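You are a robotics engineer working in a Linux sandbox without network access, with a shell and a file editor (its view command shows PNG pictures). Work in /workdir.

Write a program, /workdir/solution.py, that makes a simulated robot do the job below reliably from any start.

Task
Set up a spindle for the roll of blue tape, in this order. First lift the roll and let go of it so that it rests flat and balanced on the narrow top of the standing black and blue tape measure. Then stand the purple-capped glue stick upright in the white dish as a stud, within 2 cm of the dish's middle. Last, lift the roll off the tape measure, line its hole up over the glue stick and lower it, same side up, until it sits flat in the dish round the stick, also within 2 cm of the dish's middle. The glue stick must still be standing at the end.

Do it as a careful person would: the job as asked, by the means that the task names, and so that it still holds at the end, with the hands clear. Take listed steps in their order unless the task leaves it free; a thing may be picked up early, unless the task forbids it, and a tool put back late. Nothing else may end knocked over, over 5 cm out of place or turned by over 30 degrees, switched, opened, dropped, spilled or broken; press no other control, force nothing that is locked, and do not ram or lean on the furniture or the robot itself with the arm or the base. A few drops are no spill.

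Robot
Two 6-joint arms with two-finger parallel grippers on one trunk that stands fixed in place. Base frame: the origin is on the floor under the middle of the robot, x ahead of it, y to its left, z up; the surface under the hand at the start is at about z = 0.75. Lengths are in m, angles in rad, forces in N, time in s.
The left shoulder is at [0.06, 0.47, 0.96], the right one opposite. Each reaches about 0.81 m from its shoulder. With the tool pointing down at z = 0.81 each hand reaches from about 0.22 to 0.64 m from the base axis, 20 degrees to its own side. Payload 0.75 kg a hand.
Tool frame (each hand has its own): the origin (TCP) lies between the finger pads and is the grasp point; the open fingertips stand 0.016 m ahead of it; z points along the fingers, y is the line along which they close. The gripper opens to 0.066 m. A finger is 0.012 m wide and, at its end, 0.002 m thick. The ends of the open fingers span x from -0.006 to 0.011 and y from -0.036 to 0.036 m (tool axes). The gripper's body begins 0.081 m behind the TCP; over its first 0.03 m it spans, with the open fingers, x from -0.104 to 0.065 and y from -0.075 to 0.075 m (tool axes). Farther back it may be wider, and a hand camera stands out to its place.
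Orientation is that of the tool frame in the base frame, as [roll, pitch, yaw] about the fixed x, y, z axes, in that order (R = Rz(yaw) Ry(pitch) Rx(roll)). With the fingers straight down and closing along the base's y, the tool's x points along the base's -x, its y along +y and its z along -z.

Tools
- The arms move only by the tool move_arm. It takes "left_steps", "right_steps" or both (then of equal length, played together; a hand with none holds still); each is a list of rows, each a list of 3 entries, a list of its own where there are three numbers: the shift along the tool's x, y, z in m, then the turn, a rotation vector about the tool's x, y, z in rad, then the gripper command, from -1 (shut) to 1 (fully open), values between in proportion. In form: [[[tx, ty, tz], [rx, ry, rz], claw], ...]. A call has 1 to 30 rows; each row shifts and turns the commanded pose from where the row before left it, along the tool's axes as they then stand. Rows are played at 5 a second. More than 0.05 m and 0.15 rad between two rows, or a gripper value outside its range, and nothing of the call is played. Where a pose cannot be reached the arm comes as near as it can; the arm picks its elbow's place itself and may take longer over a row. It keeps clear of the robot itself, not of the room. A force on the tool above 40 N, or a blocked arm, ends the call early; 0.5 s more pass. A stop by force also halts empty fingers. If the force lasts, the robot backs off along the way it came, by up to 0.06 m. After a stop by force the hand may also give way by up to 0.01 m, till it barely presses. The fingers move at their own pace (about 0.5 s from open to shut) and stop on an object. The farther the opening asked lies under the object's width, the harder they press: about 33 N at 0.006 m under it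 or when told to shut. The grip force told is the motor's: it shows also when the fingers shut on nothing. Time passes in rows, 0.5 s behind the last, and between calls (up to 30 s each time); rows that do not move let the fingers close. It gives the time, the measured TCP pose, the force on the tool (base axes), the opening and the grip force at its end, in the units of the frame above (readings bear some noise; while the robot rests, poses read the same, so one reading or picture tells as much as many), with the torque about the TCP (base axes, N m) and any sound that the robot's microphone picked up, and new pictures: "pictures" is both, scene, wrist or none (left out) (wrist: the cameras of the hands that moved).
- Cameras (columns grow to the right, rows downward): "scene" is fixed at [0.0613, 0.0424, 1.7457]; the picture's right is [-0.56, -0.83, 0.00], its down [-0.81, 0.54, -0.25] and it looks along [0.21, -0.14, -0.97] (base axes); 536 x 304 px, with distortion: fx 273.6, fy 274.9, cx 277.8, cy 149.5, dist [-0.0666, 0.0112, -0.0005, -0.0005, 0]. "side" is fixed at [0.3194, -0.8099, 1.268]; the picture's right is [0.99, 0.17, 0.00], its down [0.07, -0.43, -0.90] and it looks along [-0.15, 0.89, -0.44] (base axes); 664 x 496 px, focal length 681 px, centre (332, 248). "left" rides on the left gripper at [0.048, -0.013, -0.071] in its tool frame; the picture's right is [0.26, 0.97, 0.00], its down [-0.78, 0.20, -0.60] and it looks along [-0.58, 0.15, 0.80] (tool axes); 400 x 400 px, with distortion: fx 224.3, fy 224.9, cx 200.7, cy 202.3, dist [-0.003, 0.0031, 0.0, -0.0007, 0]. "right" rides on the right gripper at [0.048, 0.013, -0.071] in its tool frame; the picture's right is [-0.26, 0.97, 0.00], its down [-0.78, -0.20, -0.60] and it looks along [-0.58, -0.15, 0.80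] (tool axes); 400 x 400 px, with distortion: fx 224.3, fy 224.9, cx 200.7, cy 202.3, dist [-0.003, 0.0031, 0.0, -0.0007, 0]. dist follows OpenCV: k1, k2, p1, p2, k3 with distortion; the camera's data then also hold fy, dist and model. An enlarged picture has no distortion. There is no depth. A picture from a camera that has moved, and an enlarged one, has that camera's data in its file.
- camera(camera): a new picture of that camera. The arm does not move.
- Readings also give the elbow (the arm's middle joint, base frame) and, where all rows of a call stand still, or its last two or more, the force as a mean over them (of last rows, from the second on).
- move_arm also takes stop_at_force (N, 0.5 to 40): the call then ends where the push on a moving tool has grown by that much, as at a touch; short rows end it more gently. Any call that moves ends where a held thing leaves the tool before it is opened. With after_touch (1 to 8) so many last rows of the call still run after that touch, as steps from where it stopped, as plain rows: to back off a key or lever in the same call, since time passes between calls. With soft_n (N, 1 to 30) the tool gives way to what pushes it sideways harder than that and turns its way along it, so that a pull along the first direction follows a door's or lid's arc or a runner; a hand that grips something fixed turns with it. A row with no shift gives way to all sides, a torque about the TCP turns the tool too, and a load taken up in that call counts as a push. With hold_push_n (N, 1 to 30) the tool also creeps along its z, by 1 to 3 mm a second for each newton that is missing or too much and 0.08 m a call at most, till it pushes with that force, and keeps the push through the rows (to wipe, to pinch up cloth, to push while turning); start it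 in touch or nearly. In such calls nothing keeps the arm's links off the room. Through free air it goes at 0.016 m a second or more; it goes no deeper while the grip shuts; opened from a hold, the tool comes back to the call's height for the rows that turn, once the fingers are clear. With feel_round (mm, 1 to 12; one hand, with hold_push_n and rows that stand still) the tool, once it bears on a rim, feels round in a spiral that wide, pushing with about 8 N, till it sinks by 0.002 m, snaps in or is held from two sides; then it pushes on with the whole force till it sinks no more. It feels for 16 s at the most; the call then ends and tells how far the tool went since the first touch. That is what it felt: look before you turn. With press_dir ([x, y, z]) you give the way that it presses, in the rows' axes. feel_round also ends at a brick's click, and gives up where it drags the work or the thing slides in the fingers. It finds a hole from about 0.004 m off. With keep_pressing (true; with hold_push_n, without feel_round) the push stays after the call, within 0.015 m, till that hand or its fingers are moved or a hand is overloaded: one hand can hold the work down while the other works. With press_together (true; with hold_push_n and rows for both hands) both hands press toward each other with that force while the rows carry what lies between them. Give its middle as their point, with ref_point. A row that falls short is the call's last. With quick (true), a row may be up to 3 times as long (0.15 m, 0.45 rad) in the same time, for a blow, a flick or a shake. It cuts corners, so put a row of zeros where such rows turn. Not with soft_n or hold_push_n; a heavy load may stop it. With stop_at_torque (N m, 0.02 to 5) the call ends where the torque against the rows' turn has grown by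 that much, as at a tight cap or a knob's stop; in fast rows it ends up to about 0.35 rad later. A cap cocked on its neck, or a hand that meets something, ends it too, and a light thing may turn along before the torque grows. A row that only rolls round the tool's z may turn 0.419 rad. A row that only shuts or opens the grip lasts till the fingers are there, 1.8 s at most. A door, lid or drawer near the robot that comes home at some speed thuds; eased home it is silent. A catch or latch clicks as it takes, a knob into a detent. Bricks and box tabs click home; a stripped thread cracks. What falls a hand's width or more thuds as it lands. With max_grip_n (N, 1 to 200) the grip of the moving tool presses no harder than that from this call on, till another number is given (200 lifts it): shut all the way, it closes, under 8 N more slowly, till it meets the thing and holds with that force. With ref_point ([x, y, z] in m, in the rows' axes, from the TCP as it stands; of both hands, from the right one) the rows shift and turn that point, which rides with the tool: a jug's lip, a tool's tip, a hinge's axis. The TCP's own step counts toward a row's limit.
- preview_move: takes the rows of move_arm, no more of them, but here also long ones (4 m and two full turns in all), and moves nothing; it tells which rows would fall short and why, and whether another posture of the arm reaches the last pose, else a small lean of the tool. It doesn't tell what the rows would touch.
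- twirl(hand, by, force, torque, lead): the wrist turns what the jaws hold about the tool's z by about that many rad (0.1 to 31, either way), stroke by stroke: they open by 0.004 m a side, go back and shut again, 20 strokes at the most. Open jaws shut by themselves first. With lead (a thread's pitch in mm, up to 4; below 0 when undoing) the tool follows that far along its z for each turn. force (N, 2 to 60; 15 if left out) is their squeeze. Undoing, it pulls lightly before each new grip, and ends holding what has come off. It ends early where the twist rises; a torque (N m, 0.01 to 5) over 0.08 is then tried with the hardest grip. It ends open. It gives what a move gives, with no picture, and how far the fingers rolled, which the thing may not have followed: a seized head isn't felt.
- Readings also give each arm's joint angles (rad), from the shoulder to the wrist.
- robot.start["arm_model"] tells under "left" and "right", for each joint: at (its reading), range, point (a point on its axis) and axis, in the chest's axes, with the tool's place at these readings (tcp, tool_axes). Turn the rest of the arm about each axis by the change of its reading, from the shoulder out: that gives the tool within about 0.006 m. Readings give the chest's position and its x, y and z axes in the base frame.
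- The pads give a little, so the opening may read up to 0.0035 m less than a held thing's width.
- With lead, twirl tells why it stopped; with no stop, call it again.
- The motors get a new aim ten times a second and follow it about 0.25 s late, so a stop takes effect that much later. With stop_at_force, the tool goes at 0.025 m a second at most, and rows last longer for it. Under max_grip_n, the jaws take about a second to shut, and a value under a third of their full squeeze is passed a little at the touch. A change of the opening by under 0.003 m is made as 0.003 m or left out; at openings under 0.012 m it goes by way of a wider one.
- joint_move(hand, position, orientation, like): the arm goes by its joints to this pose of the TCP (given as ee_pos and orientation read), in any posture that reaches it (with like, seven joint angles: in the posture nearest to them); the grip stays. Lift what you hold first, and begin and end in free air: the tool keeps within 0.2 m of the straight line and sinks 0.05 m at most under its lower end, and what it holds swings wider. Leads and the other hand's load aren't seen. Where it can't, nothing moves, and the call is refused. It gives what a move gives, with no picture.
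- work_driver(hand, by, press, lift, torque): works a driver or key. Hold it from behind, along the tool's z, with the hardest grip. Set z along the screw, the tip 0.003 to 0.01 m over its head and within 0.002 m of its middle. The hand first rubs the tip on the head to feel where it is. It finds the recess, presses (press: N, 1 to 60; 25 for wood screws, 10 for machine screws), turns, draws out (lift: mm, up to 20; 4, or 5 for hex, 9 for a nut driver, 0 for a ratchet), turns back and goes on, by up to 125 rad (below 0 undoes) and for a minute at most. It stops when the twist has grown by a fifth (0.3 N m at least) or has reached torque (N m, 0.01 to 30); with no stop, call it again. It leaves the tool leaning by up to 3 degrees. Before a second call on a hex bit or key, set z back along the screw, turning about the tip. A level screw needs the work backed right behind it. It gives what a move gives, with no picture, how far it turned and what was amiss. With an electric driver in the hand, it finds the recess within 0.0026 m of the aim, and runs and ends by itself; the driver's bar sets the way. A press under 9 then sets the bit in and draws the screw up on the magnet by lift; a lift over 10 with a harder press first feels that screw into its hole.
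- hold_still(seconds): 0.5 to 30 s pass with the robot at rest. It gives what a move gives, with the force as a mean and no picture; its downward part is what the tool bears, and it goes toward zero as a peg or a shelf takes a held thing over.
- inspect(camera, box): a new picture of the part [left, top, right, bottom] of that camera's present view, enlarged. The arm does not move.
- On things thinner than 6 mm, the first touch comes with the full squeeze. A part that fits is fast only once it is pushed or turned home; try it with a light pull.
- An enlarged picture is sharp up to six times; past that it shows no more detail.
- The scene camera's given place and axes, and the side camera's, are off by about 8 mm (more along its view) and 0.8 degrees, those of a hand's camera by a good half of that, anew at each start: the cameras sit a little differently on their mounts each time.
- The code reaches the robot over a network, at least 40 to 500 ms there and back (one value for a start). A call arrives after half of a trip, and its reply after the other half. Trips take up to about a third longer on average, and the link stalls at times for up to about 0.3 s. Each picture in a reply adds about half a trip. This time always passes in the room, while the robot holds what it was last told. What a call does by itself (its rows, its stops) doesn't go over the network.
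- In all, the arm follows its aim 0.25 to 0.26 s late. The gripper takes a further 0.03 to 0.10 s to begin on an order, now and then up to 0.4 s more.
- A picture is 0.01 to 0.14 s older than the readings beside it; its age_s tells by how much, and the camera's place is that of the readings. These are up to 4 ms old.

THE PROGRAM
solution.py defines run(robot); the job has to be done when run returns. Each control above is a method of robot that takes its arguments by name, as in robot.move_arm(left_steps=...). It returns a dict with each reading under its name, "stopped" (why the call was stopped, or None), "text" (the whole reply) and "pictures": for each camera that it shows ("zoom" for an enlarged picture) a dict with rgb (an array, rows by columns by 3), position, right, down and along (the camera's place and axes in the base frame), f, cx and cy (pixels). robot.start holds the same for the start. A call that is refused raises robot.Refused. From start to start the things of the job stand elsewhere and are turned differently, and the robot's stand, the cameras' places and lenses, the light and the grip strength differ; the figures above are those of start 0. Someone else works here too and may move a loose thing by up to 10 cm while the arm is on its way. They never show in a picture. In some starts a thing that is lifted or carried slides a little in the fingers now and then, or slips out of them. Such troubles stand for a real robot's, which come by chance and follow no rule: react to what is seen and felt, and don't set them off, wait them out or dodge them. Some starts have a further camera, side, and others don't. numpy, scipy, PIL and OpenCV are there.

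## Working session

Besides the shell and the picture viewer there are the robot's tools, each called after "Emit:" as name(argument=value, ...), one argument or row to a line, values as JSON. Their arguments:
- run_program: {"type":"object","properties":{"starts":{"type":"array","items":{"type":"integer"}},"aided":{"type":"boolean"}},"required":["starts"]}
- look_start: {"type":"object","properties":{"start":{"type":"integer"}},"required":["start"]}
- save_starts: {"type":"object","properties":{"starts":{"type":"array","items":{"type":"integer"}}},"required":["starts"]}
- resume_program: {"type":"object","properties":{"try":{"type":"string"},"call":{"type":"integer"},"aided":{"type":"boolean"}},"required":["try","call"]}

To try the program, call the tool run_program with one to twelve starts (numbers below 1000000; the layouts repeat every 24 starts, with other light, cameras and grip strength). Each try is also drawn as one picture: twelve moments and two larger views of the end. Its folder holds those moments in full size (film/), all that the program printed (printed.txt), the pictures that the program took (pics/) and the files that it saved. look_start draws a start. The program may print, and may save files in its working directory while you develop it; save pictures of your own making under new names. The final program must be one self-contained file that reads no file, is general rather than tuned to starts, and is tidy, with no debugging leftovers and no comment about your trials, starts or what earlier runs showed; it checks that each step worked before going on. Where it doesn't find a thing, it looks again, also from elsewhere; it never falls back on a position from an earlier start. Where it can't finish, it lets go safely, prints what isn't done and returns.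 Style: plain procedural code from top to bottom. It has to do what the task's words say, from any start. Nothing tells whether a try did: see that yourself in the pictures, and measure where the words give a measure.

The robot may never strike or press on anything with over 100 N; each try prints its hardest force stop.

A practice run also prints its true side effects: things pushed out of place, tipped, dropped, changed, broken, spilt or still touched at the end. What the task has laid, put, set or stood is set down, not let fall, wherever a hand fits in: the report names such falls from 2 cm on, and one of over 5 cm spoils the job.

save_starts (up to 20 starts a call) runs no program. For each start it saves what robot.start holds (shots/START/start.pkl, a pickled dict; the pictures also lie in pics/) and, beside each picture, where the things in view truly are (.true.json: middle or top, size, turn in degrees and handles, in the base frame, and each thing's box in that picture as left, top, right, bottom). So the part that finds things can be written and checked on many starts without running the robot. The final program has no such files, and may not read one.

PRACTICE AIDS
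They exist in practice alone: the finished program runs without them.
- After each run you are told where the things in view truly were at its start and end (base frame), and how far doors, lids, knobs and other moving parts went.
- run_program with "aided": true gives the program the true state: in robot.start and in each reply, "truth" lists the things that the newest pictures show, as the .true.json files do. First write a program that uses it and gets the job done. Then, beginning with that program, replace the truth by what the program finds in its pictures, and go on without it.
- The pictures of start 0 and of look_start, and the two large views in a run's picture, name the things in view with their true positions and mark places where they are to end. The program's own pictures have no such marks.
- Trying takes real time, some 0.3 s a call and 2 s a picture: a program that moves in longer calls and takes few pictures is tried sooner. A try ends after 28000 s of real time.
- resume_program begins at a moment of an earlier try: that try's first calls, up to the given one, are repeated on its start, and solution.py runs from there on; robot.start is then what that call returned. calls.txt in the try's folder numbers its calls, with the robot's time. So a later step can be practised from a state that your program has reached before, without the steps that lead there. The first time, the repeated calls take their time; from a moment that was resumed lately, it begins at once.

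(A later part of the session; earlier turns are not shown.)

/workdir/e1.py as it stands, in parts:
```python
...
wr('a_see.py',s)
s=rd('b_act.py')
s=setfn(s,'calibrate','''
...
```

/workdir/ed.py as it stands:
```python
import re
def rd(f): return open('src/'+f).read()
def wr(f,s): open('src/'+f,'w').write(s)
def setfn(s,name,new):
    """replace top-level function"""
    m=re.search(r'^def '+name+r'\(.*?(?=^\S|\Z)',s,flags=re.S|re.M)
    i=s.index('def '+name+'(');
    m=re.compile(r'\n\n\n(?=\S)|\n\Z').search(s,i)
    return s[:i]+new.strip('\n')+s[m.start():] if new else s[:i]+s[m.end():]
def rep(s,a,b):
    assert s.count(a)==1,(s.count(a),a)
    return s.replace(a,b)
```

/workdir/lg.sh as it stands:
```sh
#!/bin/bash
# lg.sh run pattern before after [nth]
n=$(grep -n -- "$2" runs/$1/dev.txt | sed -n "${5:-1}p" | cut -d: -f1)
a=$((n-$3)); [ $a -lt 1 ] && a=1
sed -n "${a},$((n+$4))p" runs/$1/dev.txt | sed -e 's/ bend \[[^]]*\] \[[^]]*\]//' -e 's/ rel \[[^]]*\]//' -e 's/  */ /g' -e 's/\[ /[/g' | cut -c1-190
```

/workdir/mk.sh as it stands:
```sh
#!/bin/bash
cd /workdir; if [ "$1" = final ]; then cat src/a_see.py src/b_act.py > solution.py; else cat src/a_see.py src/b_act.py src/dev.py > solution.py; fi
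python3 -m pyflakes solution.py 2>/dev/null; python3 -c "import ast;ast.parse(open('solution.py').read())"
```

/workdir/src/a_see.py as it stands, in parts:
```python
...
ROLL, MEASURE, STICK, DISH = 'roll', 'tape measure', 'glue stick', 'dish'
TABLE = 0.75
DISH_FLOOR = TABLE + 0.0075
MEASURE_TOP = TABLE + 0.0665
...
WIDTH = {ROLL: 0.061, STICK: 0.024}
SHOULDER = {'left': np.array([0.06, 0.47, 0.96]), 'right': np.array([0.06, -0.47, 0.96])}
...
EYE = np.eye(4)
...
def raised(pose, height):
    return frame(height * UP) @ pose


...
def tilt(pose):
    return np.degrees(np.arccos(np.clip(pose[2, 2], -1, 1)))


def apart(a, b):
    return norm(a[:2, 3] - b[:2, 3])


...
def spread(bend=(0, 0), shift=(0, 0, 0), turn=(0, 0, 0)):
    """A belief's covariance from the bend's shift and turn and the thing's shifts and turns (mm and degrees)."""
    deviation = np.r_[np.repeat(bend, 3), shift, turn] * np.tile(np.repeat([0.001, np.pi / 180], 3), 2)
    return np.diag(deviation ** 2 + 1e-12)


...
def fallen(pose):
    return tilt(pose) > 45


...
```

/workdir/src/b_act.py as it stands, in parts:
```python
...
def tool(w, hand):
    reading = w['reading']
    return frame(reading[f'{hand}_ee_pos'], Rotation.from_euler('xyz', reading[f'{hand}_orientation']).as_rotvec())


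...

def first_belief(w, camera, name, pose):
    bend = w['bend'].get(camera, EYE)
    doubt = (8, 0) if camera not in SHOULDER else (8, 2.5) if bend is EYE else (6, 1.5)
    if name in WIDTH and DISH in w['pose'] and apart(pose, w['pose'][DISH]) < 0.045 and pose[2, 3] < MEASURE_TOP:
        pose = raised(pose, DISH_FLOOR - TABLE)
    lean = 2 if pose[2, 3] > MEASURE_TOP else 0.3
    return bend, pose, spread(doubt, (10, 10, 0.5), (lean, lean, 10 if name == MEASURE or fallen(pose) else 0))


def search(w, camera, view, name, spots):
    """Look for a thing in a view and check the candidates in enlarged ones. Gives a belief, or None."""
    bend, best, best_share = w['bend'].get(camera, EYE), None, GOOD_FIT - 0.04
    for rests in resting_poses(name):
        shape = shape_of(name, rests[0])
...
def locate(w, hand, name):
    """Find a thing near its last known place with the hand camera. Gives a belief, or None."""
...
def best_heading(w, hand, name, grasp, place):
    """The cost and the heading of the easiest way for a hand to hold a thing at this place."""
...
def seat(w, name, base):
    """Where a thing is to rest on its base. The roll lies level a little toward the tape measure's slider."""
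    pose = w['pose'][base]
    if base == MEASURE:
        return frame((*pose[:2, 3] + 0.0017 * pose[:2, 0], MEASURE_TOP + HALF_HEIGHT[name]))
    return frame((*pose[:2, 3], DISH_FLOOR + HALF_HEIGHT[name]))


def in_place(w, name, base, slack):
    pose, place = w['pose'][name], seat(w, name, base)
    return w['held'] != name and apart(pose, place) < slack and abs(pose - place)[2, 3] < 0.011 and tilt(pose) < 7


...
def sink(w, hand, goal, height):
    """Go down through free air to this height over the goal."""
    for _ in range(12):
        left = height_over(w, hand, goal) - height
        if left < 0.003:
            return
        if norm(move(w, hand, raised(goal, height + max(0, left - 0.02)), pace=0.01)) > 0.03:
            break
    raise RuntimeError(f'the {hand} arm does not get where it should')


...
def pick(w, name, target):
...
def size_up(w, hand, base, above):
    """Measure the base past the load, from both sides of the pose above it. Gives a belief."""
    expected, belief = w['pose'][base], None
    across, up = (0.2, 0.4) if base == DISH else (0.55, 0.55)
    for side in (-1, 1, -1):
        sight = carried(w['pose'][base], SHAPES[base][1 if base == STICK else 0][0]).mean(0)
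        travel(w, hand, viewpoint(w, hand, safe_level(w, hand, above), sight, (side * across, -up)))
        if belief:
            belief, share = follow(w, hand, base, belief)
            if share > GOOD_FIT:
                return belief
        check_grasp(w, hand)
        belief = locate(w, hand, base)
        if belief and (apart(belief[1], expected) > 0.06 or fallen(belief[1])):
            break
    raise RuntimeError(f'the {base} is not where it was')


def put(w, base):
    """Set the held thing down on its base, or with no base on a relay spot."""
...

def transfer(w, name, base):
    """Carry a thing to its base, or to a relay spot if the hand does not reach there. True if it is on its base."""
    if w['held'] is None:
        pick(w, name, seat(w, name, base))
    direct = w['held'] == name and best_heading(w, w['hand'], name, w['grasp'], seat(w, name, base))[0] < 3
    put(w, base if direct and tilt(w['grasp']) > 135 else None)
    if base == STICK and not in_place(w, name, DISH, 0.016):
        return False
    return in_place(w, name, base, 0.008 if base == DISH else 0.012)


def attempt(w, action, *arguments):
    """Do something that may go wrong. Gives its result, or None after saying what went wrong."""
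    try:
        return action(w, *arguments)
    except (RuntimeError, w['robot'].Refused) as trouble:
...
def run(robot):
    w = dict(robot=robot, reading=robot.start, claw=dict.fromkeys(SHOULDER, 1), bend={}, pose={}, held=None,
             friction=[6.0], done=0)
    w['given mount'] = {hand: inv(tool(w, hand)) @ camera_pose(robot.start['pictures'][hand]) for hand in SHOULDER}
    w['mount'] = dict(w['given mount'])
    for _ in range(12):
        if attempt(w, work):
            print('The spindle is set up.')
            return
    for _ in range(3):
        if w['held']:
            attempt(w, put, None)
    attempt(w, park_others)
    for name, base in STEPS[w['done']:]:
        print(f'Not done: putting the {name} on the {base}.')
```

```bash
cd /workdir && python3 - <<'E'
exec(open('ed.py').read())
s=rd('b_act.py')
s=setfn(s,'first_belief','''
def first_belief(w, camera, name, pose):
    """A belief from a rough pose. Round things tell nothing of the bend about the vertical, so it stays in doubt."""
    bend = w['bend'].get(camera, EYE)
    if name in WIDTH and DISH in w['pose'] and apart(pose, w['pose'][DISH]) < 0.045 and pose[2, 3] < MEASURE_TOP:
        pose = raised(pose, DISH_FLOOR - TABLE)
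    lean = 2 if pose[2, 3] > MEASURE_TOP else 0.3
    doubt = (8, 0) if camera not in SHOULDER else (8, 2.5) if bend is EYE else (6, 1.5)
    covariance = spread(doubt, (10, 10, 0.5), (lean, lean, 10 if name == MEASURE or fallen(pose) else 0))
    if camera in SHOULDER:
        covariance[3:6, 3:6] += np.outer(*[0.05 * tool(w, camera)[2, :3]] * 2)
    return bend, pose, covariance
''')
s=rep(s,"""    for side in (-1, 1, -1):
""","""    for side in (-1, 1, -1, 1):
""")
s=rep(s,"""        belief = locate(w, hand, base)
        if belief and (apart""","""        belief = locate(w, hand, base) or belief
        if belief and (apart""")
wr('b_act.py',s)
E
./lg.sh 023_start52 ">> roll put on tape" 45 2 | cut -c1-220
```

```text
c73 t84 travel l at [349.3 174.9 905.5] err [5.5 -2.8 9.4] rot [-1.2 -0.9 -0.4] gap 60.4 F [14.6 -0.9 -2.9]
 fit26 c74 check_grasp roll q=0.90 pose [-0.7 0.1 9.6] tilt 160.0 d [-0. 0. 0.1] T[74] [351. 176. 898.] tilt 2 yaw -167.0
 fit27 c76 search tape measure q=0.77 pose [282.4 108.2 784.7] tilt 0.0 d [0.1 -0.9 0.1] T[76] [284. 107. 783.] tilt 1 yaw 169.0
 fit28 c76 search tape measure q=0.38 pose [300.9 152.2 784.7] tilt 0.0 d [-0.3 1.2 -1.5] T[76] [284. 107. 783.] tilt 1 yaw 169.0
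 fit29 c76 search tape measure q=0.79 pose [282.8 108. 784.7] tilt 0.0 d [-11.7 -9. 4.9] T[76] [284. 107. 783.] tilt 1 yaw 169.0
c77 t87 travel l at [227.5 59.2 906.5] err [-3.5 3.1 10.4] rot [1. -1.7 0.4] gap 60.4 F [-12.7 1.9 -1.7]
 fit30 c78 follow tape measure q=0.73 pose [284. 105.4 784.7] tilt 0.0 d [-9.7 0.6 2.6] T[78] [284. 107. 783.] tilt 1 yaw 169.0
c79 t89 travel l at [277.5 102. 884.8] err [1.8 -4.3 -11.5] rot [0.1 1.9 -0.2] gap 60.4 F [16.1 -1.2 -3.6]
 fit31 c80 check_grasp roll q=0.85 pose [-0.6 0. 9.5] tilt 160.0 d [0.1 -0. -0.1] T[80] [279. 104. 876.] tilt 1 yaw -170.0
 fit32 c81 follow tape measure q=0.81 pose [285.3 105.7 784.7] tilt 0.1 d [1.4 0.7 -0.2] T[81] [284. 107. 783.] tilt 1 yaw 169.0
c82 t91 sink l at [281.3 108. 873.2] err [-0.1 1.1 2.2] rot [0.1 -0.3 -0.2] gap 60.4 F [13.3 -1.8 -2.8]
 fit33 c83 check_grasp roll q=0.84 pose [-0.6 0. 9.5] tilt 160.0 d [-0. -0. 0.] T[83] [283. 111. 864.] tilt 1 yaw -170.0
 fit34 c84 follow tape measure q=0.87 pose [285.1 106.5 784.7] tilt 0.1 d [0. -1.1 -0.2] T[84] [284. 107. 783.] tilt 1 yaw 169.0
c85 t93 sink l at [282.3 105.5 870.9] err [2.9 1.4 12.6] rot [-0.2 -1.8 0.4] gap 60.4 F [2.3 0.7 6. ]
c86 t94 sink l at [280.2 107.9 856.5] err [-0.3 0.8 -1.8] rot [-0.1 0. -0.1] gap 60.4 F [-5.8 1.3 3.7]
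 fit35 c87 check_grasp roll q=0.83 pose [-0.6 0. 9.5] tilt 160.0 d [-0. -0. 0.] T[87] [282. 110. 848.] tilt 1 yaw -170.0
 fit36 c88 follow tape measure q=0.89 pose [285.2 106.5 784.7] tilt 0.1 d [-0.1 -0.3 0. ] T[88] [284. 107. 783.] tilt 1 yaw 169.0
c89 t95 sink l at [280.3 106.8 849.5] err [0.8 0.5 1.2] rot [-0.1 0.2 -0.2] gap 60.4 F [1.7 0.3 6.7]
 fit37 c90 check_grasp roll q=0.83 pose [-0.6 0. 9.5] tilt 160.0 d [-0. 0. 0.] T[90] [283. 109. 841.] tilt 1 yaw -170.0
 fit38 c91 follow tape measure q=0.88 pose [285.2 106.5 784.7] tilt 0.1 d [-0.1 -0.6 -0.1] T[91] [284. 107. 783.] tilt 1 yaw 169.0
c92 t97 line_up short -0.7 l at [279.1 106.1 847.3] err [0.7 -0.4 12.9] rot [-0.1 0.1 -0.1] gap 60.4 F [2.6 0.5 5.7]
c93 t98 lower short 0.6 l at [278.6 106.6 844.4] err [0. -0.5 10. ] rot [-0.1 0.3 -0.1] gap 60.4 F [-0.2 0.3 4.7]
c94 t99 lower short -0.0 l at [278.6 106.7 840.9] err [-0. -0.5 6.5] rot [-0. 0.5 -0. ] gap 60.4 F [1.8 0.2 6.9]
 fit39 c95 follow tape measure q=0.90 pose [285.1 106.5 784.7] tilt 0.1 d [-0. -0. 0.1] T[95] [284. 107. 783.] tilt 1 yaw 169.0
c96 t100 lower short 0.1 l at [278.4 106.7 837.5] err [-0.2 -0.6 3.3] rot [-0.1 0.5 -0. ] gap 60.4 F [2.8 -0.3 6.7]
c97 t101 lower short 0.1 l at [278.5 106.2 835.6] err [0.3 -0.8 1.4] rot [-0.1 0.5 -0.1] gap 60.4 F [1.8 -0.3 6.6]
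c98 t102 put short -0.4 l at [279.3 106.9 835.2] err [0.1 0.2 1. ] rot [-0.1 0.5 -0.1] gap 60.4 F [0.5 -1.3 6.1]
>> touch False at 1.0
c100 t104 rise short -2.9 l at [279.1 108.5 833.8] err [-1.8 0. -0.4] rot [0. 0.2 0. ] gap 66.0 F [-3. 0.6 1. ]
c101 t105 rise short -2.6 l at [279.1 108.6 833.7] err [-1.9 0.1 -0.5] rot [0. 0.3 -0. ] gap 66.0 F [-6.1 0.7 -0.4]
c102 t106 rise short -2.4 l at [278.7 108.4 833.8] err [-2. -0.4 -0.4] rot [-0.1 0.3 0.1] gap 66.0 F [-3.5 0.8 -3.5]
c103 t107 rise short -2.2 l at [279. 107.4 834.1] err [-0.9 -0.7 -0.1] rot [-0.1 0.1 0. ] gap 66.0 F [-0.1 -0.3 -2.4]
c104 t108 rise short -2.0 l at [279.3 107.1 834.6] err [-0.4 -0.6 0.4] rot [-0.1 0.1 0. ] gap 66.0 F [-4.3 -0.4 -8. ]
c105 t108 rise short -2.7 l at [279.1 108.1 834.4] err [-1.2 -0.2 0.2] rot [-0.1 0.4 -0.1] gap 66.0 F [-0.7 -1.1 -8.8]
c106 t109 rise short -1.6 l at [280.1 108.1 835.3] err [-1. 0.7 1.1] rot [-0.2 0.5 -0.3] gap 66.0 F [0.8 -1. -9.5]
c107 t110 rise short -1.0 l at [280.2 108.1 836.8] err [-0.5 0.7 2.6] rot [-0.2 0.5 -0.1] gap 66.0 F [0.9 -1.1 -10.3]
c108 t111 rise short 1.4 l at [280.5 107.4 840.7] err [0.6 0.6 6.5] rot [-0.2 0.1 -0.1] gap 66.0 F [10.3 -0.4 -7.5]
c109 t112 rise short -0.2 l at [280. 107.6 843. ] err [0.7 0.3 8.8] rot [-0.2 0.1 0. ] gap 66.0 F [5.7 1.5 -9.6]
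c110 t113 rise short -1.2 l at [279.1 108.9 844.3] err [-1. 0.2 10.1] rot [-0.2 0.6 0.2] gap 66.0 F [0. 0.6 -9.9]
c111 t114 rise short -0.3 l at [280.1 108.4 846.5] err [-0.6 0.8 12.3] rot [-0. 0.4 0.2] gap 66.0 F [0.9 1. -10.6]
c112 t115 rise short 0.7 l at [280.4 107.7 849.7] err [0.6 0.7 15.5] rot [0.1 0.4 0.3] gap 66.0 F [0.3 1. -10.4]
c113 t116 rise short 0.4 l at [279.1 107.1 852.6] err [0.6 -0.7 18.4] rot [0. 0.3 0.2] gap 66.0 F [2.5 1.1 -10.1]
c114 t117 rise short -0.8 l at [278.9 108.1 871.8] err [-0.3 -0.4 37.6] rot [0.2 0.4 0.3] gap 66.0 F [0.8 0.8 -9.9]
c115 t119 rise short -0.6 l at [278.6 108.2 891.2] err [-1. -0.6 57. ] rot [0.2 0.3 0.2] gap 66.0 F [0.3 -0.2 -10.5]
 fit40 c116 confirm roll q=0.96 pose [284. 113.4 825.4] tilt 5.1 d [5.6 3.9 -0.1] T[116] [282. 114. 825.] tilt 6 yaw -172.0
>> roll put on tape measure: off [0.5 6.5 -0.6] mm, tilt 5.1
c117 t123 travel l at [298.3 497.5 1030.2] err [-2. -2.3 0.2] rot [-2.8 -0.5 -0.5] gap 66.0 F [-10.2 -1.2 -6.9]
 fit41 c119 search dish q=0.97 pose [317.9 -403.5 760.7] tilt 0.1 d [2.5 1.9 6.8] T[119] [304. -401. 762.] tilt 0 yaw -80.0
```

```bash
cd /workdir && python3 - <<'E'
exec(open('ed.py').read())
s=rd('b_act.py')
s=setfn(s,'transfer','''
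def transfer(w, name, base):
    """Carry a thing to its base, or to a relay spot if the hand does not reach there. True if it is on its base.
    A thing that rests only a little askew is set down afresh once."""
    if w['held'] is None:
        pick(w, name, seat(w, name, base))
    direct = w['held'] == name and best_heading(w, w['hand'], name, w['grasp'], seat(w, name, base))[0] < 3
    put(w, base if direct and tilt(w['grasp']) > 135 else None)
    if not in_place(w, name, base, 0.008 if base == DISH else 0.012):
        return False
    if tilt(w['pose'][name]) > 4.5 and base not in w['set afresh']:
        w['set afresh'].add(base)
        return False
    return base != STICK or in_place(w, name, DISH, 0.016)
''')
s=rep(s,"friction=[6.0], done=0)\n","friction=[6.0], done=0)\n    w['set afresh'] = set()\n")
s=rep(s,"for _ in range(12):\n        if attempt(w, work)","for _ in range(18):\n        if attempt(w, work)")
s=rep(s,"tilt(pose) < 7\n","tilt(pose) < 8\n")
wr('b_act.py',s)
E
./mk.sh; cat sumup.py
```

```text
import sys,glob,re
for f in sorted(glob.glob(sys.argv[1]+'/dev.txt')):
    t=open(f).read();o=[]
    for l in t.split('\n'):
        if 'left the tool' in l: o.append('SLIP')
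        if not l.startswith('>>'): continue
        if m:=re.match(r'>> (\w).* by (\w)\w+ cost (\S+) lean (\d+)',l): o.append(f'| {m[1]}{m[2].upper()}{m[4]}')
        elif m:=re.match(r'>> touch (\w)\w+ at (\S+)',l): o.append(m[1]+m[2])
        elif m:=re.match(r'>> .* put on (\w).*off \[(.*)\] mm, tilt (\S+)',l):
            v=[float(x) for x in m[2].split()];o.append(f'{m[1]}:{(v[0]**2+v[1]**2)**.5:.1f}mm/{m[3]}')
        elif 'spindle' not in l: o.append('['+l[3:].replace('Setback: ','')+']')
    print(f.split('/')[1],' '.join(o))
```

Emit:
run_program(
  starts=[59,49,57,58,61,62,63,64,65,66,67,68],
  aided=true,
)

```text
start 59: the program ran to its end; ended at 590 s after 596 calls; force stops 0; side effects: insulating tape tipped; picture: runs/024_start59/film.png
truly, at the start (base frame, m): insulating tape middle [0.334, 0.011, 0.759], turned -31.0 degrees; tape measure middle [0.371, 0.112, 0.783], turned -166.0 degrees; glue stick middle [0.453, -0.335, 0.798], turned 66.0 degrees; trinket dish middle [0.359, -0.229, 0.762], turned 121.0 degrees; scale hook middle [0.581, -0.033, 0.757], turned to -0.1 degrees (shut -100.0, open 100.0); spool of fishing line middle [0.415, -0.595, 0.76], turned -90.0 degrees; battery lid middle [0.65, -0.034, 0.778], turned to -0.0 degrees (shut 0.0, open 120.0); scale power button middle [0.699, -0.017, 0.78], slid to -0.0 (shut 0.0, open 0.002); scale zero button middle [0.698, -0.035, 0.78], slid to -0.0 (shut 0.0, open 0.002); scale unit button middle [0.698, -0.052, 0.78], slid to -0.0 (shut 0.0, open 0.002); shad lure middle [0.684, 0.181, 0.757], turned -99.0 degrees; fish scale middle [0.705, -0.035, 0.764], turned -91.0 degrees
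truly, at the end (base frame, m): insulating tape middle [0.36, -0.228, 0.767], turned 73.0 degrees; tape measure middle [0.37, 0.113, 0.783], turned -166.0 degrees; glue stick middle [0.36, -0.228, 0.806], turned 90.0 degrees; trinket dish middle [0.359, -0.229, 0.762], turned 121.0 degrees; spool of fishing line middle [0.415, -0.595, 0.76], turned -90.0 degrees
truly, parts that move: scale hook turns from -100 (shut) to 100 (open) degrees: -0.1 at the start, -0.1 to -0.1 on the way, -0.1 at the end; battery lid turns from 0 (shut) to 120 (open) degrees: -0 at the start, -0 to -0 on the way, -0 at the end; scale power button slides from 0 (shut) to 2 (open) mm: -0 at the start, -0 to -0 on the way, -0 at the end; scale zero button slides from 0 (shut) to 2 (open) mm: -0 at the start, -0 to -0 on the way, -0 at the end; scale unit button slides from 0 (shut) to 2 (open) mm: -0 at the start, -0 to -0 on the way, -0 at the end; link pack lid turns from 0 (shut) to 170 (open) degrees: -0 at the start, -0 to -0 on the way, -0 at the end; battery lid catch turns from 0 (shut) to 30 (open) degrees: -0 at the start, -0 to -0 on the way, -0 at the end; scale ring turns from -100 (shut) to 100 (open) degrees: 15.1 at the start, 15.1 to 15.1 on the way, 15.1 at the end
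Setback: the roll is not where it was.
Setback: the roll is not where it should be.
Setback: the roll is not where it was.
The spindle is set up.
calls 596 fits 221 cpu 34

start 49: the program ran to its end; ended at 578 s after 515 calls; force stops 0; side effects: insulating tape tipped; picture: runs/024_start49/film.png
truly, at the start (base frame, m): insulating tape middle [0.325, -0.122, 0.759], turned -164.0 degrees; tape measure middle [0.42, 0.124, 0.783], turned 1.0 degrees; glue stick middle [0.402, -0.278, 0.798], turned -79.0 degrees; trinket dish middle [0.461, -0.161, 0.762], turned -146.0 degrees; spool of fishing line middle [0.365, -0.478, 0.76], turned -90.0 degrees; scale hook middle [0.531, -0.033, 0.757], turned to -0.1 degrees (shut -100.0, open 100.0); battery lid catch middle [0.586, -0.049, 0.778], turned to -0.0 degrees (shut 0.0, open 30.0); battery lid middle [0.6, -0.034, 0.778], turned to -0.0 degrees (shut 0.0, open 120.0); scale unit button middle [0.648, -0.052, 0.78], slid to -0.0 (shut 0.0, open 0.002)
truly, at the end (base frame, m): insulating tape middle [0.428, -0.121, 0.767], turned 148.0 degrees; tape measure middle [0.42, 0.123, 0.783], turned 0.0 degrees; glue stick middle [0.427, -0.121, 0.806], turned -66.0 degrees; trinket dish middle [0.426, -0.123, 0.762], turned -141.0 degrees; spool of fishing line middle [0.365, -0.478, 0.76], turned -90.0 degrees; charging cord middle [0.61, 0.515, 0.755]
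truly, parts that move: scale hook turns from -100 (shut) to 100 (open) degrees: -0.1 at the start, -0.1 to -0.1 on the way, -0.1 at the end; battery lid catch turns from 0 (shut) to 30 (open) degrees: -0 at the start, -0 to -0 on the way, -0 at the end; battery lid turns from 0 (shut) to 120 (open) degrees: -0 at the start, -0 to -0 on the way, -0 at the end; scale unit button slides from 0 (shut) to 2 (open) mm: -0 at the start, -0 to -0 on the way, -0 at the end; scale zero button slides from 0 (shut) to 2 (open) mm: -0 at the start, -0 to -0 on the way, -0 at the end; scale power button slides from 0 (shut) to 2 (open) mm: -0 at the start, -0 to -0 on the way, -0 at the end; link pack lid turns from 0 (shut) to 170 (open) degrees: -0 at the start, -0 to -0 on the way, -0 at the end; link pack catch turns from 0 (shut) to 30 (open) degrees: -0 at the start, -0 to -0 on the way, -0 at the end
Setback: the roll is not where it should be.
The spindle is set up.
calls 515 fits 171 cpu 28

start 57: the program ran to its end; ended at 270 s after 311 calls; force stops 0; side effects: none; picture: runs/024_start57/film.png
truly, at the start (base frame, m): insulating tape middle [0.276, 0.187, 0.759], turned 152.0 degrees; tape measure middle [0.224, 0.345, 0.783], turned 62.0 degrees; glue stick middle [0.444, -0.096, 0.798], turned 5.0 degrees; trinket dish middle [0.293, -0.012, 0.762], turned -55.0 degrees; battery lid middle [0.413, 0.365, 0.778], turned to -0.0 degrees (shut 0.0, open 120.0); battery lid catch middle [0.413, 0.344, 0.778], turned to -0.0 degrees (shut 0.0, open 30.0); scale power button middle [0.435, 0.411, 0.78], slid to -0.0 (shut 0.0, open 0.002); scale zero button middle [0.448, 0.399, 0.78], slid to -0.0 (shut 0.0, open 0.002); scale unit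 button middle [0.46, 0.386, 0.78], slid to -0.0 (shut 0.0, open 0.002); load stem middle [0.39, 0.342, 0.764], slid to -0.0 (shut -0.001, open 0.006); scale ring middle [0.383, 0.335, 0.764], turned to 15.1 degrees (shut -100.0, open 100.0); fish scale middle [0.452, 0.403, 0.764], turned -46.0 degrees; scale hook middle [0.363, 0.317, 0.757], turned to -0.1 degrees (shut -100.0, open 100.0); treble hook middle [0.29, 0.498, 0.757], turned -140.0 degrees; small link pack middle [0.355, 0.518, 0.754], turned -32.0 degrees; link pack lid middle [0.376, 0.547, 0.76], turned to -0.0 degrees (shut 0.0, open 170.0)
truly, at the end (base frame, m): insulating tape middle [0.291, -0.014, 0.767], turned 151.0 degrees; tape measure middle [0.223, 0.345, 0.783], turned 63.0 degrees; glue stick middle [0.293, -0.014, 0.806], turned 24.0 degrees; trinket dish middle [0.293, -0.012, 0.762], turned -55.0 degrees; treble hook middle [0.29, 0.498, 0.757], turned -140.0 degrees; shad lure middle [0.285, 0.541, 0.757], turned -54.0 degrees; link pack lid middle [0.376, 0.547, 0.76], turned to -0.0 degrees (shut 0.0, open 170.0); small link pack middle [0.355, 0.518, 0.754], turned -32.0 degrees; scale power button middle [0.435, 0.411, 0.78], slid to -0.0 (shut 0.0, open 0.002); treble hook middle [0.338, 0.623, 0.758], turned -43.0 degrees; scale zero button middle [0.448, 0.399, 0.78], slid to -0.0 (shut 0.0, open 0.002); battery lid middle [0.413, 0.365, 0.778], turned to -0.0 degrees (shut 0.0, open 120.0); perch lure middle [0.286, 0.663, 0.757], turned -36.0 degrees; battery lid catch middle [0.413, 0.344, 0.778], turned to -0.0 degrees (shut 0.0, open 30.0); scale unit button middle [0.46, 0.386, 0.78], slid to -0.0 (shut 0.0, open 0.002); fish scale middle [0.452, 0.403, 0.764],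 turned -46.0 degrees
truly, parts that move: battery lid turns from 0 (shut) to 120 (open) degrees: -0 at the start, -0 to -0 on the way, -0 at the end; battery lid catch turns from 0 (shut) to 30 (open) degrees: -0 at the start, -0 to -0 on the way, -0 at the end; scale power button slides from 0 (shut) to 2 (open) mm: -0 at the start, -0 to -0 on the way, -0 at the end; scale zero button slides from 0 (shut) to 2 (open) mm: -0 at the start, -0 to -0 on the way, -0 at the end; scale unit button slides from 0 (shut) to 2 (open) mm: -0 at the start, -0 to -0 on the way, -0 at the end; load stem slides from -1 (shut) to 6 (open) mm: -0 at the start, -0 to -0 on the way, -0 at the end; scale ring turns from -100 (shut) to 100 (open) degrees: 15.1 at the start, 15.1 to 15.1 on the way, 15.1 at the end; scale hook turns from -100 (shut) to 100 (open) degrees: -0.1 at the start, -0.1 to -0.1 on the way, -0.1 at the end
The spindle is set up.
calls 311 fits 129 cpu 22

start 58: the program ran to its end; ended at 273 s after 308 calls; force stops 0; side effects: none; picture: runs/024_start58/film.png
truly, at the start (base frame, m): insulating tape middle [0.27, -0.075, 0.759], turned -50.0 degrees; tape measure middle [0.302, 0.084, 0.783], turned -166.0 degrees; glue stick middle [0.455, -0.507, 0.798], turned 176.0 degrees; trinket dish middle [0.306, -0.301, 0.762], turned -13.0 degrees; scale hook middle [0.531, -0.033, 0.757], turned to -0.1 degrees (shut -100.0, open 100.0); spool of fishing line middle [0.365, -0.565, 0.76], turned -90.0 degrees; battery lid catch middle [0.586, -0.049, 0.778], turned to -0.0 degrees (shut 0.0, open 30.0); battery lid middle [0.6, -0.034, 0.778], turned to -0.0 degrees (shut 0.0, open 120.0); scale zero button middle [0.648,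 -0.035, 0.78], slid to -0.0 (shut 0.0, open 0.002); scale power button middle [0.649, -0.017, 0.78], slid to -0.0 (shut 0.0, open 0.002); scale unit button middle [0.648, -0.052, 0.78], slid to -0.0 (shut 0.0, open 0.002); fish scale middle [0.655, -0.035, 0.764], turned -91.0 degrees
truly, at the end (base frame, m): insulating tape middle [0.309, -0.308, 0.767], turned -46.0 degrees; tape measure middle [0.302, 0.085, 0.783], turned -166.0 degrees; glue stick middle [0.308, -0.308, 0.806], turned -142.0 degrees; trinket dish middle [0.309, -0.304, 0.762], turned -15.0 degrees; spool of fishing line middle [0.365, -0.565, 0.76], turned -90.0 degrees; laptop charger middle [0.275, 0.79, 0.8], turned -90.0 degrees; charging cord middle [0.61, 0.515, 0.755]
truly, parts that move: scale hook turns from -100 (shut) to 100 (open) degrees: -0.1 at the start, -0.1 to -0.1 on the way, -0.1 at the end; battery lid catch turns from 0 (shut) to 30 (open) degrees: -0 at the start, -0 to -0 on the way, -0 at the end; battery lid turns from 0 (shut) to 120 (open) degrees: -0 at the start, -0 to -0 on the way, -0 at the end; scale zero button slides from 0 (shut) to 2 (open) mm: -0 at the start, -0 to -0 on the way, -0 at the end; scale power button slides from 0 (shut) to 2 (open) mm: -0 at the start, -0 to -0 on the way, -0 at the end; scale unit button slides from 0 (shut) to 2 (open) mm: -0 at the start, -0 to -0 on the way, -0 at the end; link pack lid turns from 0 (shut) to 170 (open) degrees: -0 at the start, -0 to -0 on the way, -0 at the end; scale ring turns from -100 (shut) to 100 (open) degrees: 15.1 at the start, 15.1 to 15.1 on the way, 15.1 at the end
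The spindle is set up.
calls 308 fits 112 cpu 18

start 61: the program ran to its end; ended at 434 s after 500 calls; force stops 0; side effects: insulating tape tipped; picture: runs/024_start61/film.png
truly, at the start (base frame, m): insulating tape middle [0.488, 0.028, 0.759], turned -3.0 degrees; tape measure middle [0.376, 0.243, 0.783], turned -137.0 degrees; glue stick middle [0.341, -0.33, 0.798], turned 9.0 degrees; trinket dish middle [0.502, -0.162, 0.762], turned -119.0 degrees; spool of fishing line middle [0.415, -0.492, 0.76], turned -90.0 degrees; scale hook middle [0.581, -0.033, 0.757], turned to -0.1 degrees (shut -100.0, open 100.0); scale ring middle [0.607, -0.034, 0.764], turned to 15.1 degrees (shut -100.0, open 100.0); load stem middle [0.618, -0.034, 0.764], slid to -0.0 (shut -0.001, open 0.006); battery lid middle [0.65, -0.035, 0.778], turned to -0.0 degrees (shut 0.0, open 120.0); treble hook middle [0.658, 0.146, 0.757], turned 175.0 degrees; scale power button middle [0.698, -0.018, 0.78], slid to -0.0 (shut 0.0, open 0.002); scale zero button middle [0.698, -0.035, 0.78], slid to -0.0 (shut 0.0, open 0.002); scale unit button middle [0.698, -0.053, 0.78], slid to -0.0 (shut 0.0, open 0.002); fish scale middle [0.705, -0.035, 0.764], turned -91.0 degrees; shad lure middle [0.684, 0.181, 0.757], turned -99.0 degrees
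truly, at the end (base frame, m): insulating tape middle [0.498, -0.164, 0.767], turned -11.0 degrees; tape measure middle [0.376, 0.243, 0.783], turned -137.0 degrees; glue stick middle [0.5, -0.163, 0.806], turned 9.0 degrees; trinket dish middle [0.502, -0.162, 0.762], turned -119.0 degrees; spool of fishing line middle [0.415, -0.492, 0.76], turned -90.0 degrees
truly, parts that move: scale hook turns from -100 (shut) to 100 (open) degrees: -0.1 at the start, -0.1 to -0.1 on the way, -0.1 at the end; scale ring turns from -100 (shut) to 100 (open) degrees: 15.1 at the start, 15.1 to 15.1 on the way, 15.1 at the end; load stem slides from -1 (shut) to 6 (open) mm: -0 at the start, -0 to -0 on the way, -0 at the end; battery lid turns from 0 (shut) to 120 (open) degrees: -0 at the start, -0 to -0 on the way, -0 at the end; scale power button slides from 0 (shut) to 2 (open) mm: -0 at the start, -0 to -0 on the way, -0 at the end; scale zero button slides from 0 (shut) to 2 (open) mm: -0 at the start, -0 to -0 on the way, -0 at the end; scale unit button slides from 0 (shut) to 2 (open) mm: -0 at the start, -0 to -0 on the way, -0 at the end; battery lid catch turns from 0 (shut) to 30 (open) degrees: -0 at the start, -0 to -0 on the way, -0 at the end
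Setback: the roll is not where it should be.
The spindle is set up.
calls 500 fits 171 cpu 29

start 62: the program ran to its end; ended at 386 s after 447 calls; force stops 0; side effects: none; picture: runs/024_start62/film.png
truly, at the start (base frame, m): insulating tape middle [0.311, 0.009, 0.759], turned 74.0 degrees; tape measure middle [0.433, 0.076, 0.783], turned -65.0 degrees; glue stick middle [0.425, -0.353, 0.798], turned -145.0 degrees; trinket dish middle [0.299, -0.238, 0.762], turned -50.0 degrees; scale hook middle [0.531, -0.033, 0.757], turned to -0.1 degrees (shut -100.0, open 100.0); spool of fishing line middle [0.365, -0.541, 0.76], turned -90.0 degrees; battery lid middle [0.6, -0.034, 0.778], turned to -0.0 degrees (shut 0.0, open 120.0); scale power button middle [0.649, -0.017, 0.78], slid to -0.0 (shut 0.0, open 0.002); scale zero button middle [0.648, -0.035, 0.78], slid to -0.0 (shut 0.0, open 0.002); scale unit button middle [0.648, -0.052, 0.78], slid to -0.0 (shut 0.0, open 0.002); fish scale middle [0.655, -0.035, 0.764], turned -91.0 degrees; shad lure middle [0.634, 0.181, 0.757], turned -99.0 degrees
truly, at the end (base frame, m): insulating tape middle [0.297, -0.235, 0.767], turned 57.0 degrees; tape measure middle [0.432, 0.076, 0.783], turned -65.0 degrees; glue stick middle [0.298, -0.236, 0.806], turned -126.0 degrees; trinket dish middle [0.299, -0.238, 0.762], turned -50.0 degrees; scale hook middle [0.531, -0.033, 0.757], turned to -0.1 degrees (shut -100.0, open 100.0); battery lid middle [0.6, -0.034, 0.778], turned to -0.0 degrees (shut 0.0, open 120.0); charging cord middle [0.61, 0.515, 0.755]; scale unit button middle [0.648, -0.052, 0.78], slid to -0.0 (shut 0.0, open 0.002); scale zero button middle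 [0.648, -0.035, 0.78], slid to -0.0 (shut 0.0, open 0.002); scale power button middle [0.649, -0.017, 0.78], slid to -0.0 (shut 0.0, open 0.002)
truly, parts that move: scale hook turns from -100 (shut) to 100 (open) degrees: -0.1 at the start, -0.1 to -0.1 on the way, -0.1 at the end; battery lid turns from 0 (shut) to 120 (open) degrees: -0 at the start, -0 to -0 on the way, -0 at the end; scale power button slides from 0 (shut) to 2 (open) mm: -0 at the start, -0 to -0 on the way, -0 at the end; scale zero button slides from 0 (shut) to 2 (open) mm: -0 at the start, -0 to -0 on the way, -0 at the end; scale unit button slides from 0 (shut) to 2 (open) mm: -0 at the start, -0 to -0 on the way, -0 at the end; scale ring turns from -100 (shut) to 100 (open) degrees: 15.1 at the start, 15.1 to 15.1 on the way, 15.1 at the end; battery lid catch turns from 0 (shut) to 30 (open) degrees: -0 at the start, -0 to -0 on the way, -0 at the end; load stem slides from -1 (shut) to 6 (open) mm: -0 at the start, -0 to -0 on the way, -0 at the end
The spindle is set up.
calls 447 fits 210 cpu 35

start 63: the program ran to its end; ended at 278 s after 304 calls; force stops 0; side effects: none; picture: runs/024_start63/film.png
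truly, at the start (base frame, m): insulating tape middle [0.302, -0.144, 0.759], turned 135.0 degrees; tape measure middle [0.311, -0.023, 0.783], turned 42.0 degrees; glue stick middle [0.386, -0.432, 0.798], turned -6.0 degrees; trinket dish middle [0.426, -0.24, 0.762], turned -168.0 degrees; spool of fishing line middle [0.415, -0.602, 0.76], turned -90.0 degrees; scale hook middle [0.581, -0.033, 0.757], turned to -0.1 degrees (shut -100.0, open 100.0); battery lid middle [0.65, -0.034, 0.778], turned to -0.0 degrees (shut 0.0, open 120.0); scale zero button middle [0.698, -0.035, 0.78], slid to -0.0 (shut 0.0, open 0.002)
truly, at the end (base frame, m): insulating tape middle [0.424, -0.24, 0.767], turned 103.0 degrees; tape measure middle [0.311, -0.023, 0.783], turned 42.0 degrees; glue stick middle [0.424, -0.241, 0.806], turned 15.0 degrees; trinket dish middle [0.426, -0.24, 0.762], turned -167.0 degrees; spool of fishing line middle [0.415, -0.602, 0.76], turned -90.0 degrees
truly, parts that move: scale hook turns from -100 (shut) to 100 (open) degrees: -0.1 at the start, -0.1 to -0.1 on the way, -0.1 at the end; battery lid turns from 0 (shut) to 120 (open) degrees: -0 at the start, -0 to -0 on the way, -0 at the end; scale zero button slides from 0 (shut) to 2 (open) mm: -0 at the start, -0 to -0 on the way, -0 at the end; scale unit button slides from 0 (shut) to 2 (open) mm: -0 at the start, -0 to -0 on the way, -0 at the end; scale power button slides from 0 (shut) to 2 (open) mm: -0 at the start, -0 to -0 on the way, -0 at the end; link pack lid turns from 0 (shut) to 170 (open) degrees: -0 at the start, -0 to -0 on the way, -0 at the end; scale ring turns from -100 (shut) to 100 (open) degrees: 15.1 at the start, 15.1 to 15.1 on the way, 15.1 at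 the end; battery lid catch turns from 0 (shut) to 30 (open) degrees: -0 at the start, -0 to -0 on the way, -0 at the end
The spindle is set up.
calls 304 fits 111 cpu 18

start 64: the program ran to its end; ended at 434 s after 331 calls; force stops 0; side effects: none; picture: runs/024_start64/film.png
truly, at the start (base frame, m): insulating tape middle [0.351, 0.13, 0.759], turned 96.0 degrees; tape measure middle [0.45, 0.144, 0.783], turned 173.0 degrees; glue stick middle [0.462, -0.123, 0.798], turned -176.0 degrees; trinket dish middle [0.458, -0.039, 0.762], turned -3.0 degrees; scale hook middle [0.531, -0.033, 0.757], turned to -0.1 degrees (shut -100.0, open 100.0); scale ring middle [0.557, -0.034, 0.764], turned to 15.1 degrees (shut -100.0, open 100.0); load stem middle [0.568, -0.034, 0.764], slid to -0.0 (shut -0.001, open 0.006); battery lid middle [0.6, -0.034, 0.778], turned to -0.0 degrees (shut 0.0, open 120.0); spool of fishing line middle [0.427, -0.41, 0.76], turned -90.0 degrees; scale unit button middle [0.648, -0.052, 0.78], slid to -0.0 (shut 0.0, open 0.002); scale zero button middle [0.648, -0.035, 0.78], slid to -0.0 (shut 0.0, open 0.002); scale power button middle [0.649, -0.017, 0.78], slid to -0.0 (shut 0.0, open 0.002); fish scale middle [0.655, -0.035, 0.764], turned -91.0 degrees; mouse pad middle [0.709, -0.194, 0.751], turned -90.0 degrees; computer mouse middle [0.728, -0.173, 0.771], turned -80.0 degrees; shad lure middle [0.634, 0.181, 0.757], turned -99.0 degrees
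truly, at the end (base frame, m): insulating tape middle [0.459, -0.038, 0.767], turned 53.0 degrees; tape measure middle [0.449, 0.145, 0.783], turned 173.0 degrees; glue stick middle [0.459, -0.039, 0.806], turned -169.0 degrees; trinket dish middle [0.458, -0.039, 0.762], turned -3.0 degrees; spool of fishing line middle [0.427, -0.41, 0.76], turned -90.0 degrees; charging cord middle [0.61, 0.515, 0.755]
truly, parts that move: scale hook turns from -100 (shut) to 100 (open) degrees: -0.1 at the start, -0.1 to -0.1 on the way, -0.1 at the end; scale ring turns from -100 (shut) to 100 (open) degrees: 15.1 at the start, 15.1 to 15.1 on the way, 15.1 at the end; load stem slides from -1 (shut) to 6 (open) mm: -0 at the start, -0 to -0 on the way, -0 at the end; battery lid turns from 0 (shut) to 120 (open) degrees: -0 at the start, -0 to -0 on the way, -0 at the end; scale unit button slides from 0 (shut) to 2 (open) mm: -0 at the start, -0 to -0 on the way, -0 at the end; scale zero button slides from 0 (shut) to 2 (open) mm: -0 at the start, -0 to -0 on the way, -0 at the end; scale power button slides from 0 (shut) to 2 (open) mm: -0 at the start, -0 to -0 on the way, -0 at the end; link pack lid turns from 0 (shut) to 170 (open) degrees: -0 at the start, -0 to -0 on the way, -0 at the end
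The spindle is set up.
calls 331 fits 108 cpu 17

start 65: the program ran to its end; ended at 402 s after 319 calls; force stops 0; side effects: none; picture: runs/024_start65/film.png
truly, at the start (base frame, m): insulating tape middle [0.392, 0.302, 0.759], turned -89.0 degrees; tape measure middle [0.251, 0.345, 0.783], turned 146.0 degrees; glue stick middle [0.317, -0.047, 0.798], turned -19.0 degrees; trinket dish middle [0.373, 0.09, 0.762], turned 75.0 degrees; scale hook middle [0.531, 0.017, 0.757], turned to -0.1 degrees (shut -100.0, open 100.0); spool of fishing line middle [0.365, -0.26, 0.76], turned -90.0 degrees; battery lid middle [0.6, 0.015, 0.778], turned to -0.0 degrees (shut 0.0, open 120.0); shad lure middle [0.634, 0.231, 0.757], turned -99.0 degrees; charging cord middle [0.61, 0.565, 0.755]; scale power button middle [0.649, 0.032, 0.78], slid to -0.0 (shut 0.0, open 0.002); scale zero button middle [0.648, 0.015, 0.78], slid to -0.0 (shut 0.0, open 0.002); scale unit button middle [0.648, -0.003, 0.78], slid to -0.0 (shut 0.0, open 0.002); earphone lead middle [0.692, 0.426, 0.751]; fish scale middle [0.655, 0.015, 0.764], turned -91.0 degrees; lamp shade middle [0.764, 0.499, 0.999], turned to -0.0 degrees (shut -35.0, open 50.0); left earbud cord middle [0.706, 0.479, 0.753]
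truly, at the end (base frame, m): insulating tape middle [0.373, 0.089, 0.767], turned -115.0 degrees; tape measure middle [0.25, 0.344, 0.783], turned 146.0 degrees; glue stick middle [0.375, 0.089, 0.806], turned -5.0 degrees; trinket dish middle [0.373, 0.09, 0.762], turned 75.0 degrees; spool of fishing line middle [0.365, -0.26, 0.76], turned -90.0 degrees; laptop charger middle [0.275, 0.84, 0.8], turned -90.0 degrees; charging cord middle [0.61, 0.565, 0.755]
truly, parts that move: scale hook turns from -100 (shut) to 100 (open) degrees: -0.1 at the start, -0.1 to -0.1 on the way, -0.1 at the end; battery lid turns from 0 (shut) to 120 (open) degrees: -0 at the start, -0 to -0 on the way, -0 at the end; scale power button slides from 0 (shut) to 2 (open) mm: -0 at the start, -0 to -0 on the way, -0 at the end; scale zero button slides from 0 (shut) to 2 (open) mm: -0 at the start, -0 to -0 on the way, -0 at the end; scale unit button slides from 0 (shut) to 2 (open) mm: -0 at the start, -0 to -0 on the way, -0 at the end; lamp shade turns from -35 (shut) to 50 (open) degrees: -0 at the start, -0 to -0 on the way, -0 at the end; link pack lid turns from 0 (shut) to 170 (open) degrees: -0 at the start, -0 to -0 on the way, -0 at the end; battery lid catch turns from 0 (shut) to 30 (open) degrees: -0 at the start, -0 to -0 on the way, -0 at the end
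The spindle is set up.
calls 319 fits 132 cpu 21

start 66: the program ran to its end; ended at 405 s after 408 calls; force stops 0; side effects: none; picture: runs/024_start66/film.png
truly, at the start (base frame, m): insulating tape middle [0.48, 0.064, 0.759], turned -102.0 degrees; tape measure middle [0.457, 0.22, 0.783], turned -115.0 degrees; glue stick middle [0.45, -0.307, 0.798], turned 69.0 degrees; trinket dish middle [0.391, -0.13, 0.762], turned 88.0 degrees; spool of fishing line middle [0.501, -0.46, 0.76], turned -90.0 degrees; scale hook middle [0.581, -0.083, 0.757], turned to -0.1 degrees (shut -100.0, open 100.0); scale ring middle [0.607, -0.084, 0.764], turned to 15.1 degrees (shut -100.0, open 100.0); battery lid middle [0.65, -0.084, 0.778], turned to -0.0 degrees (shut 0.0, open 120.0)
truly, at the end (base frame, m): insulating tape middle [0.388, -0.133, 0.767], turned -130.0 degrees; tape measure middle [0.457, 0.22, 0.783], turned -115.0 degrees; glue stick middle [0.39, -0.131, 0.806], turned 92.0 degrees; trinket dish middle [0.391, -0.13, 0.762], turned 88.0 degrees; spool of fishing line middle [0.501, -0.46, 0.76], turned -90.0 degrees
truly, parts that move: scale hook turns from -100 (shut) to 100 (open) degrees: -0.1 at the start, -0.1 to -0.1 on the way, -0.1 at the end; scale ring turns from -100 (shut) to 100 (open) degrees: 15.1 at the start, 15.1 to 15.1 on the way, 15.1 at the end; battery lid turns from 0 (shut) to 120 (open) degrees: -0 at the start, -0 to -0 on the way, -0 at the end; scale power button slides from 0 (shut) to 2 (open) mm: -0 at the start, -0 to -0 on the way, -0 at the end; scale zero button slides from 0 (shut) to 2 (open) mm: -0 at the start, -0 to -0 on the way, -0 at the end; scale unit button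 slides from 0 (shut) to 2 (open) mm: -0 at the start, -0 to -0 on the way, -0 at the end; link pack lid turns from 0 (shut) to 170 (open) degrees: -0 at the start, -0 to -0 on the way, -0 at the end; load stem slides from -1 (shut) to 6 (open) mm: -0 at the start, -0 to -0 on the way, -0 at the end
The spindle is set up.
calls 408 fits 134 cpu 22

start 67: the program ran to its end; ended at 432 s after 402 calls; force stops 0; side effects: none; picture: runs/024_start67/film.png
truly, at the start (base frame, m): insulating tape middle [0.408, -0.034, 0.759], turned -6.0 degrees; tape measure middle [0.301, 0.317, 0.783], turned -72.0 degrees; glue stick middle [0.28, -0.206, 0.798], turned 88.0 degrees; trinket dish middle [0.416, -0.227, 0.762], turned -35.0 degrees; spool of fishing line middle [0.365, -0.417, 0.76], turned -90.0 degrees; scale hook middle [0.531, 0.017, 0.757], turned to -0.1 degrees (shut -100.0, open 100.0); battery lid middle [0.6, 0.016, 0.778], turned to -0.0 degrees (shut 0.0, open 120.0); scale power button middle [0.649, 0.033, 0.78], slid to -0.0 (shut 0.0, open 0.002); scale zero button middle [0.648, 0.015, 0.78], slid to -0.0 (shut 0.0, open 0.002); scale unit button middle [0.648, -0.002, 0.78], slid to -0.0 (shut 0.0, open 0.002); fish scale middle [0.655, 0.015, 0.764], turned -91.0 degrees; shad lure middle [0.634, 0.231, 0.757], turned -99.0 degrees; small link pack middle [0.667, 0.166, 0.754], turned -77.0 degrees; mouse pad middle [0.709, -0.144, 0.751], turned -90.0 degrees; pliers middle [0.743, -0.502, 0.758], turned -82.0 degrees; computer mouse middle [0.728, -0.123, 0.771], turned -80.0 degrees
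truly, at the end (base frame, m): insulating tape middle [0.414, -0.229, 0.767], turned -49.0 degrees; tape measure middle [0.3, 0.317, 0.783], turned -72.0 degrees; glue stick middle [0.415, -0.229, 0.806], turned 69.0 degrees; trinket dish middle [0.416, -0.227, 0.762], turned -35.0 degrees; spool of fishing line middle [0.365, -0.417, 0.76], turned -90.0 degrees; laptop charger middle [0.275, 0.84, 0.8], turned -90.0 degrees; charging cord middle [0.61, 0.565, 0.755]
truly, parts that move: scale hook turns from -100 (shut) to 100 (open) degrees: -0.1 at the start, -0.1 to -0.1 on the way, -0.1 at the end; battery lid turns from 0 (shut) to 120 (open) degrees: -0 at the start, -0 to -0 on the way, -0 at the end; scale power button slides from 0 (shut) to 2 (open) mm: -0 at the start, -0 to -0 on the way, -0 at the end; scale zero button slides from 0 (shut) to 2 (open) mm: -0 at the start, -0 to -0 on the way, -0 at the end; scale unit button slides from 0 (shut) to 2 (open) mm: -0 at the start, -0 to -0 on the way, -0 at the end; link pack lid turns from 0 (shut) to 170 (open) degrees: -0 at the start, -0 to -0 on the way, -0 at the end; scale ring turns from -100 (shut) to 100 (open) degrees: 15.1 at the start, 15.1 to 15.1 on the way, 15.1 at the end; load stem slides from -1 (shut) to 6 (open) mm: -0 at the start, -0 to -0 on the way, -0 at the end
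The spindle is set up.
calls 402 fits 136 cpu 22

start 68: the program ran to its end; ended at 442 s after 426 calls; force stops 0; side effects: none; picture: runs/024_start68/film.png
truly, at the start (base frame, m): insulating tape middle [0.337, 0.263, 0.759], turned 156.0 degrees; tape measure middle [0.441, 0.218, 0.783], turned 166.0 degrees; glue stick middle [0.307, -0.167, 0.798], turned -116.0 degrees; trinket dish middle [0.328, 0.094, 0.762], turned -62.0 degrees; scale hook middle [0.531, 0.017, 0.757], turned to -0.1 degrees (shut -100.0, open 100.0); load stem middle [0.568, 0.016, 0.764], slid to -0.0 (shut -0.001, open 0.006); battery lid middle [0.6, 0.015, 0.778], turned to -0.0 degrees (shut 0.0, open 120.0); scale unit button middle [0.648, -0.003, 0.78], slid to -0.0 (shut 0.0, open 0.002); scale zero button middle [0.648, 0.015, 0.78], slid to -0.0 (shut 0.0, open 0.002); scale power button middle [0.649, 0.032, 0.78], slid to -0.0 (shut 0.0, open 0.002); shad lure middle [0.634, 0.231, 0.757], turned -99.0 degrees; fish scale middle [0.655, 0.015, 0.764], turned -91.0 degrees; spool of fishing line middle [0.394, -0.36, 0.76], turned -90.0 degrees; small link pack middle [0.667, 0.165, 0.754], turned -77.0 degrees; lamp shade middle [0.764, 0.499, 0.999], turned to -0.0 degrees (shut -35.0, open 50.0); link pack lid middle [0.703, 0.171, 0.76], turned to -0.0 degrees (shut 0.0, open 170.0)
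truly, at the end (base frame, m): insulating tape middle [0.33, 0.097, 0.767], turned 53.0 degrees; tape measure middle [0.441, 0.218, 0.783], turned 166.0 degrees; glue stick middle [0.329, 0.096, 0.806], turned -114.0 degrees; trinket dish middle [0.328, 0.094, 0.762], turned -62.0 degrees; spool of fishing line middle [0.394, -0.36, 0.76], turned -90.0 degrees; laptop charger middle [0.275, 0.84, 0.8], turned -90.0 degrees; charging cord middle [0.61, 0.565, 0.755]
truly, parts that move: scale hook turns from -100 (shut) to 100 (open) degrees: -0.1 at the start, -0.1 to -0.1 on the way, -0.1 at the end; load stem slides from -1 (shut) to 6 (open) mm: -0 at the start, -0 to -0 on the way, -0 at the end; battery lid turns from 0 (shut) to 120 (open) degrees: -0 at the start, -0 to -0 on the way, -0 at the end; scale unit button slides from 0 (shut) to 2 (open) mm: -0 at the start, -0 to -0 on the way, -0 at the end; scale zero button slides from 0 (shut) to 2 (open) mm: -0 at the start, -0 to -0 on the way, -0 at the end; scale power button slides from 0 (shut) to 2 (open) mm: -0 at the start, -0 to -0 on the way, -0 at the end; lamp shade turns from -35 (shut) to 50 (open) degrees: -0 at the start, -0 to -0 on the way, -0 at the end; link pack lid turns from 0 (shut) to 170 (open) degrees: -0 at the start, -0 to -0 on the way, -0 at the end
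Setback: the tape measure is not where it was.
Setback: the roll is not in the fingers.
The spindle is set up.
calls 426 fits 236 cpu 41
```

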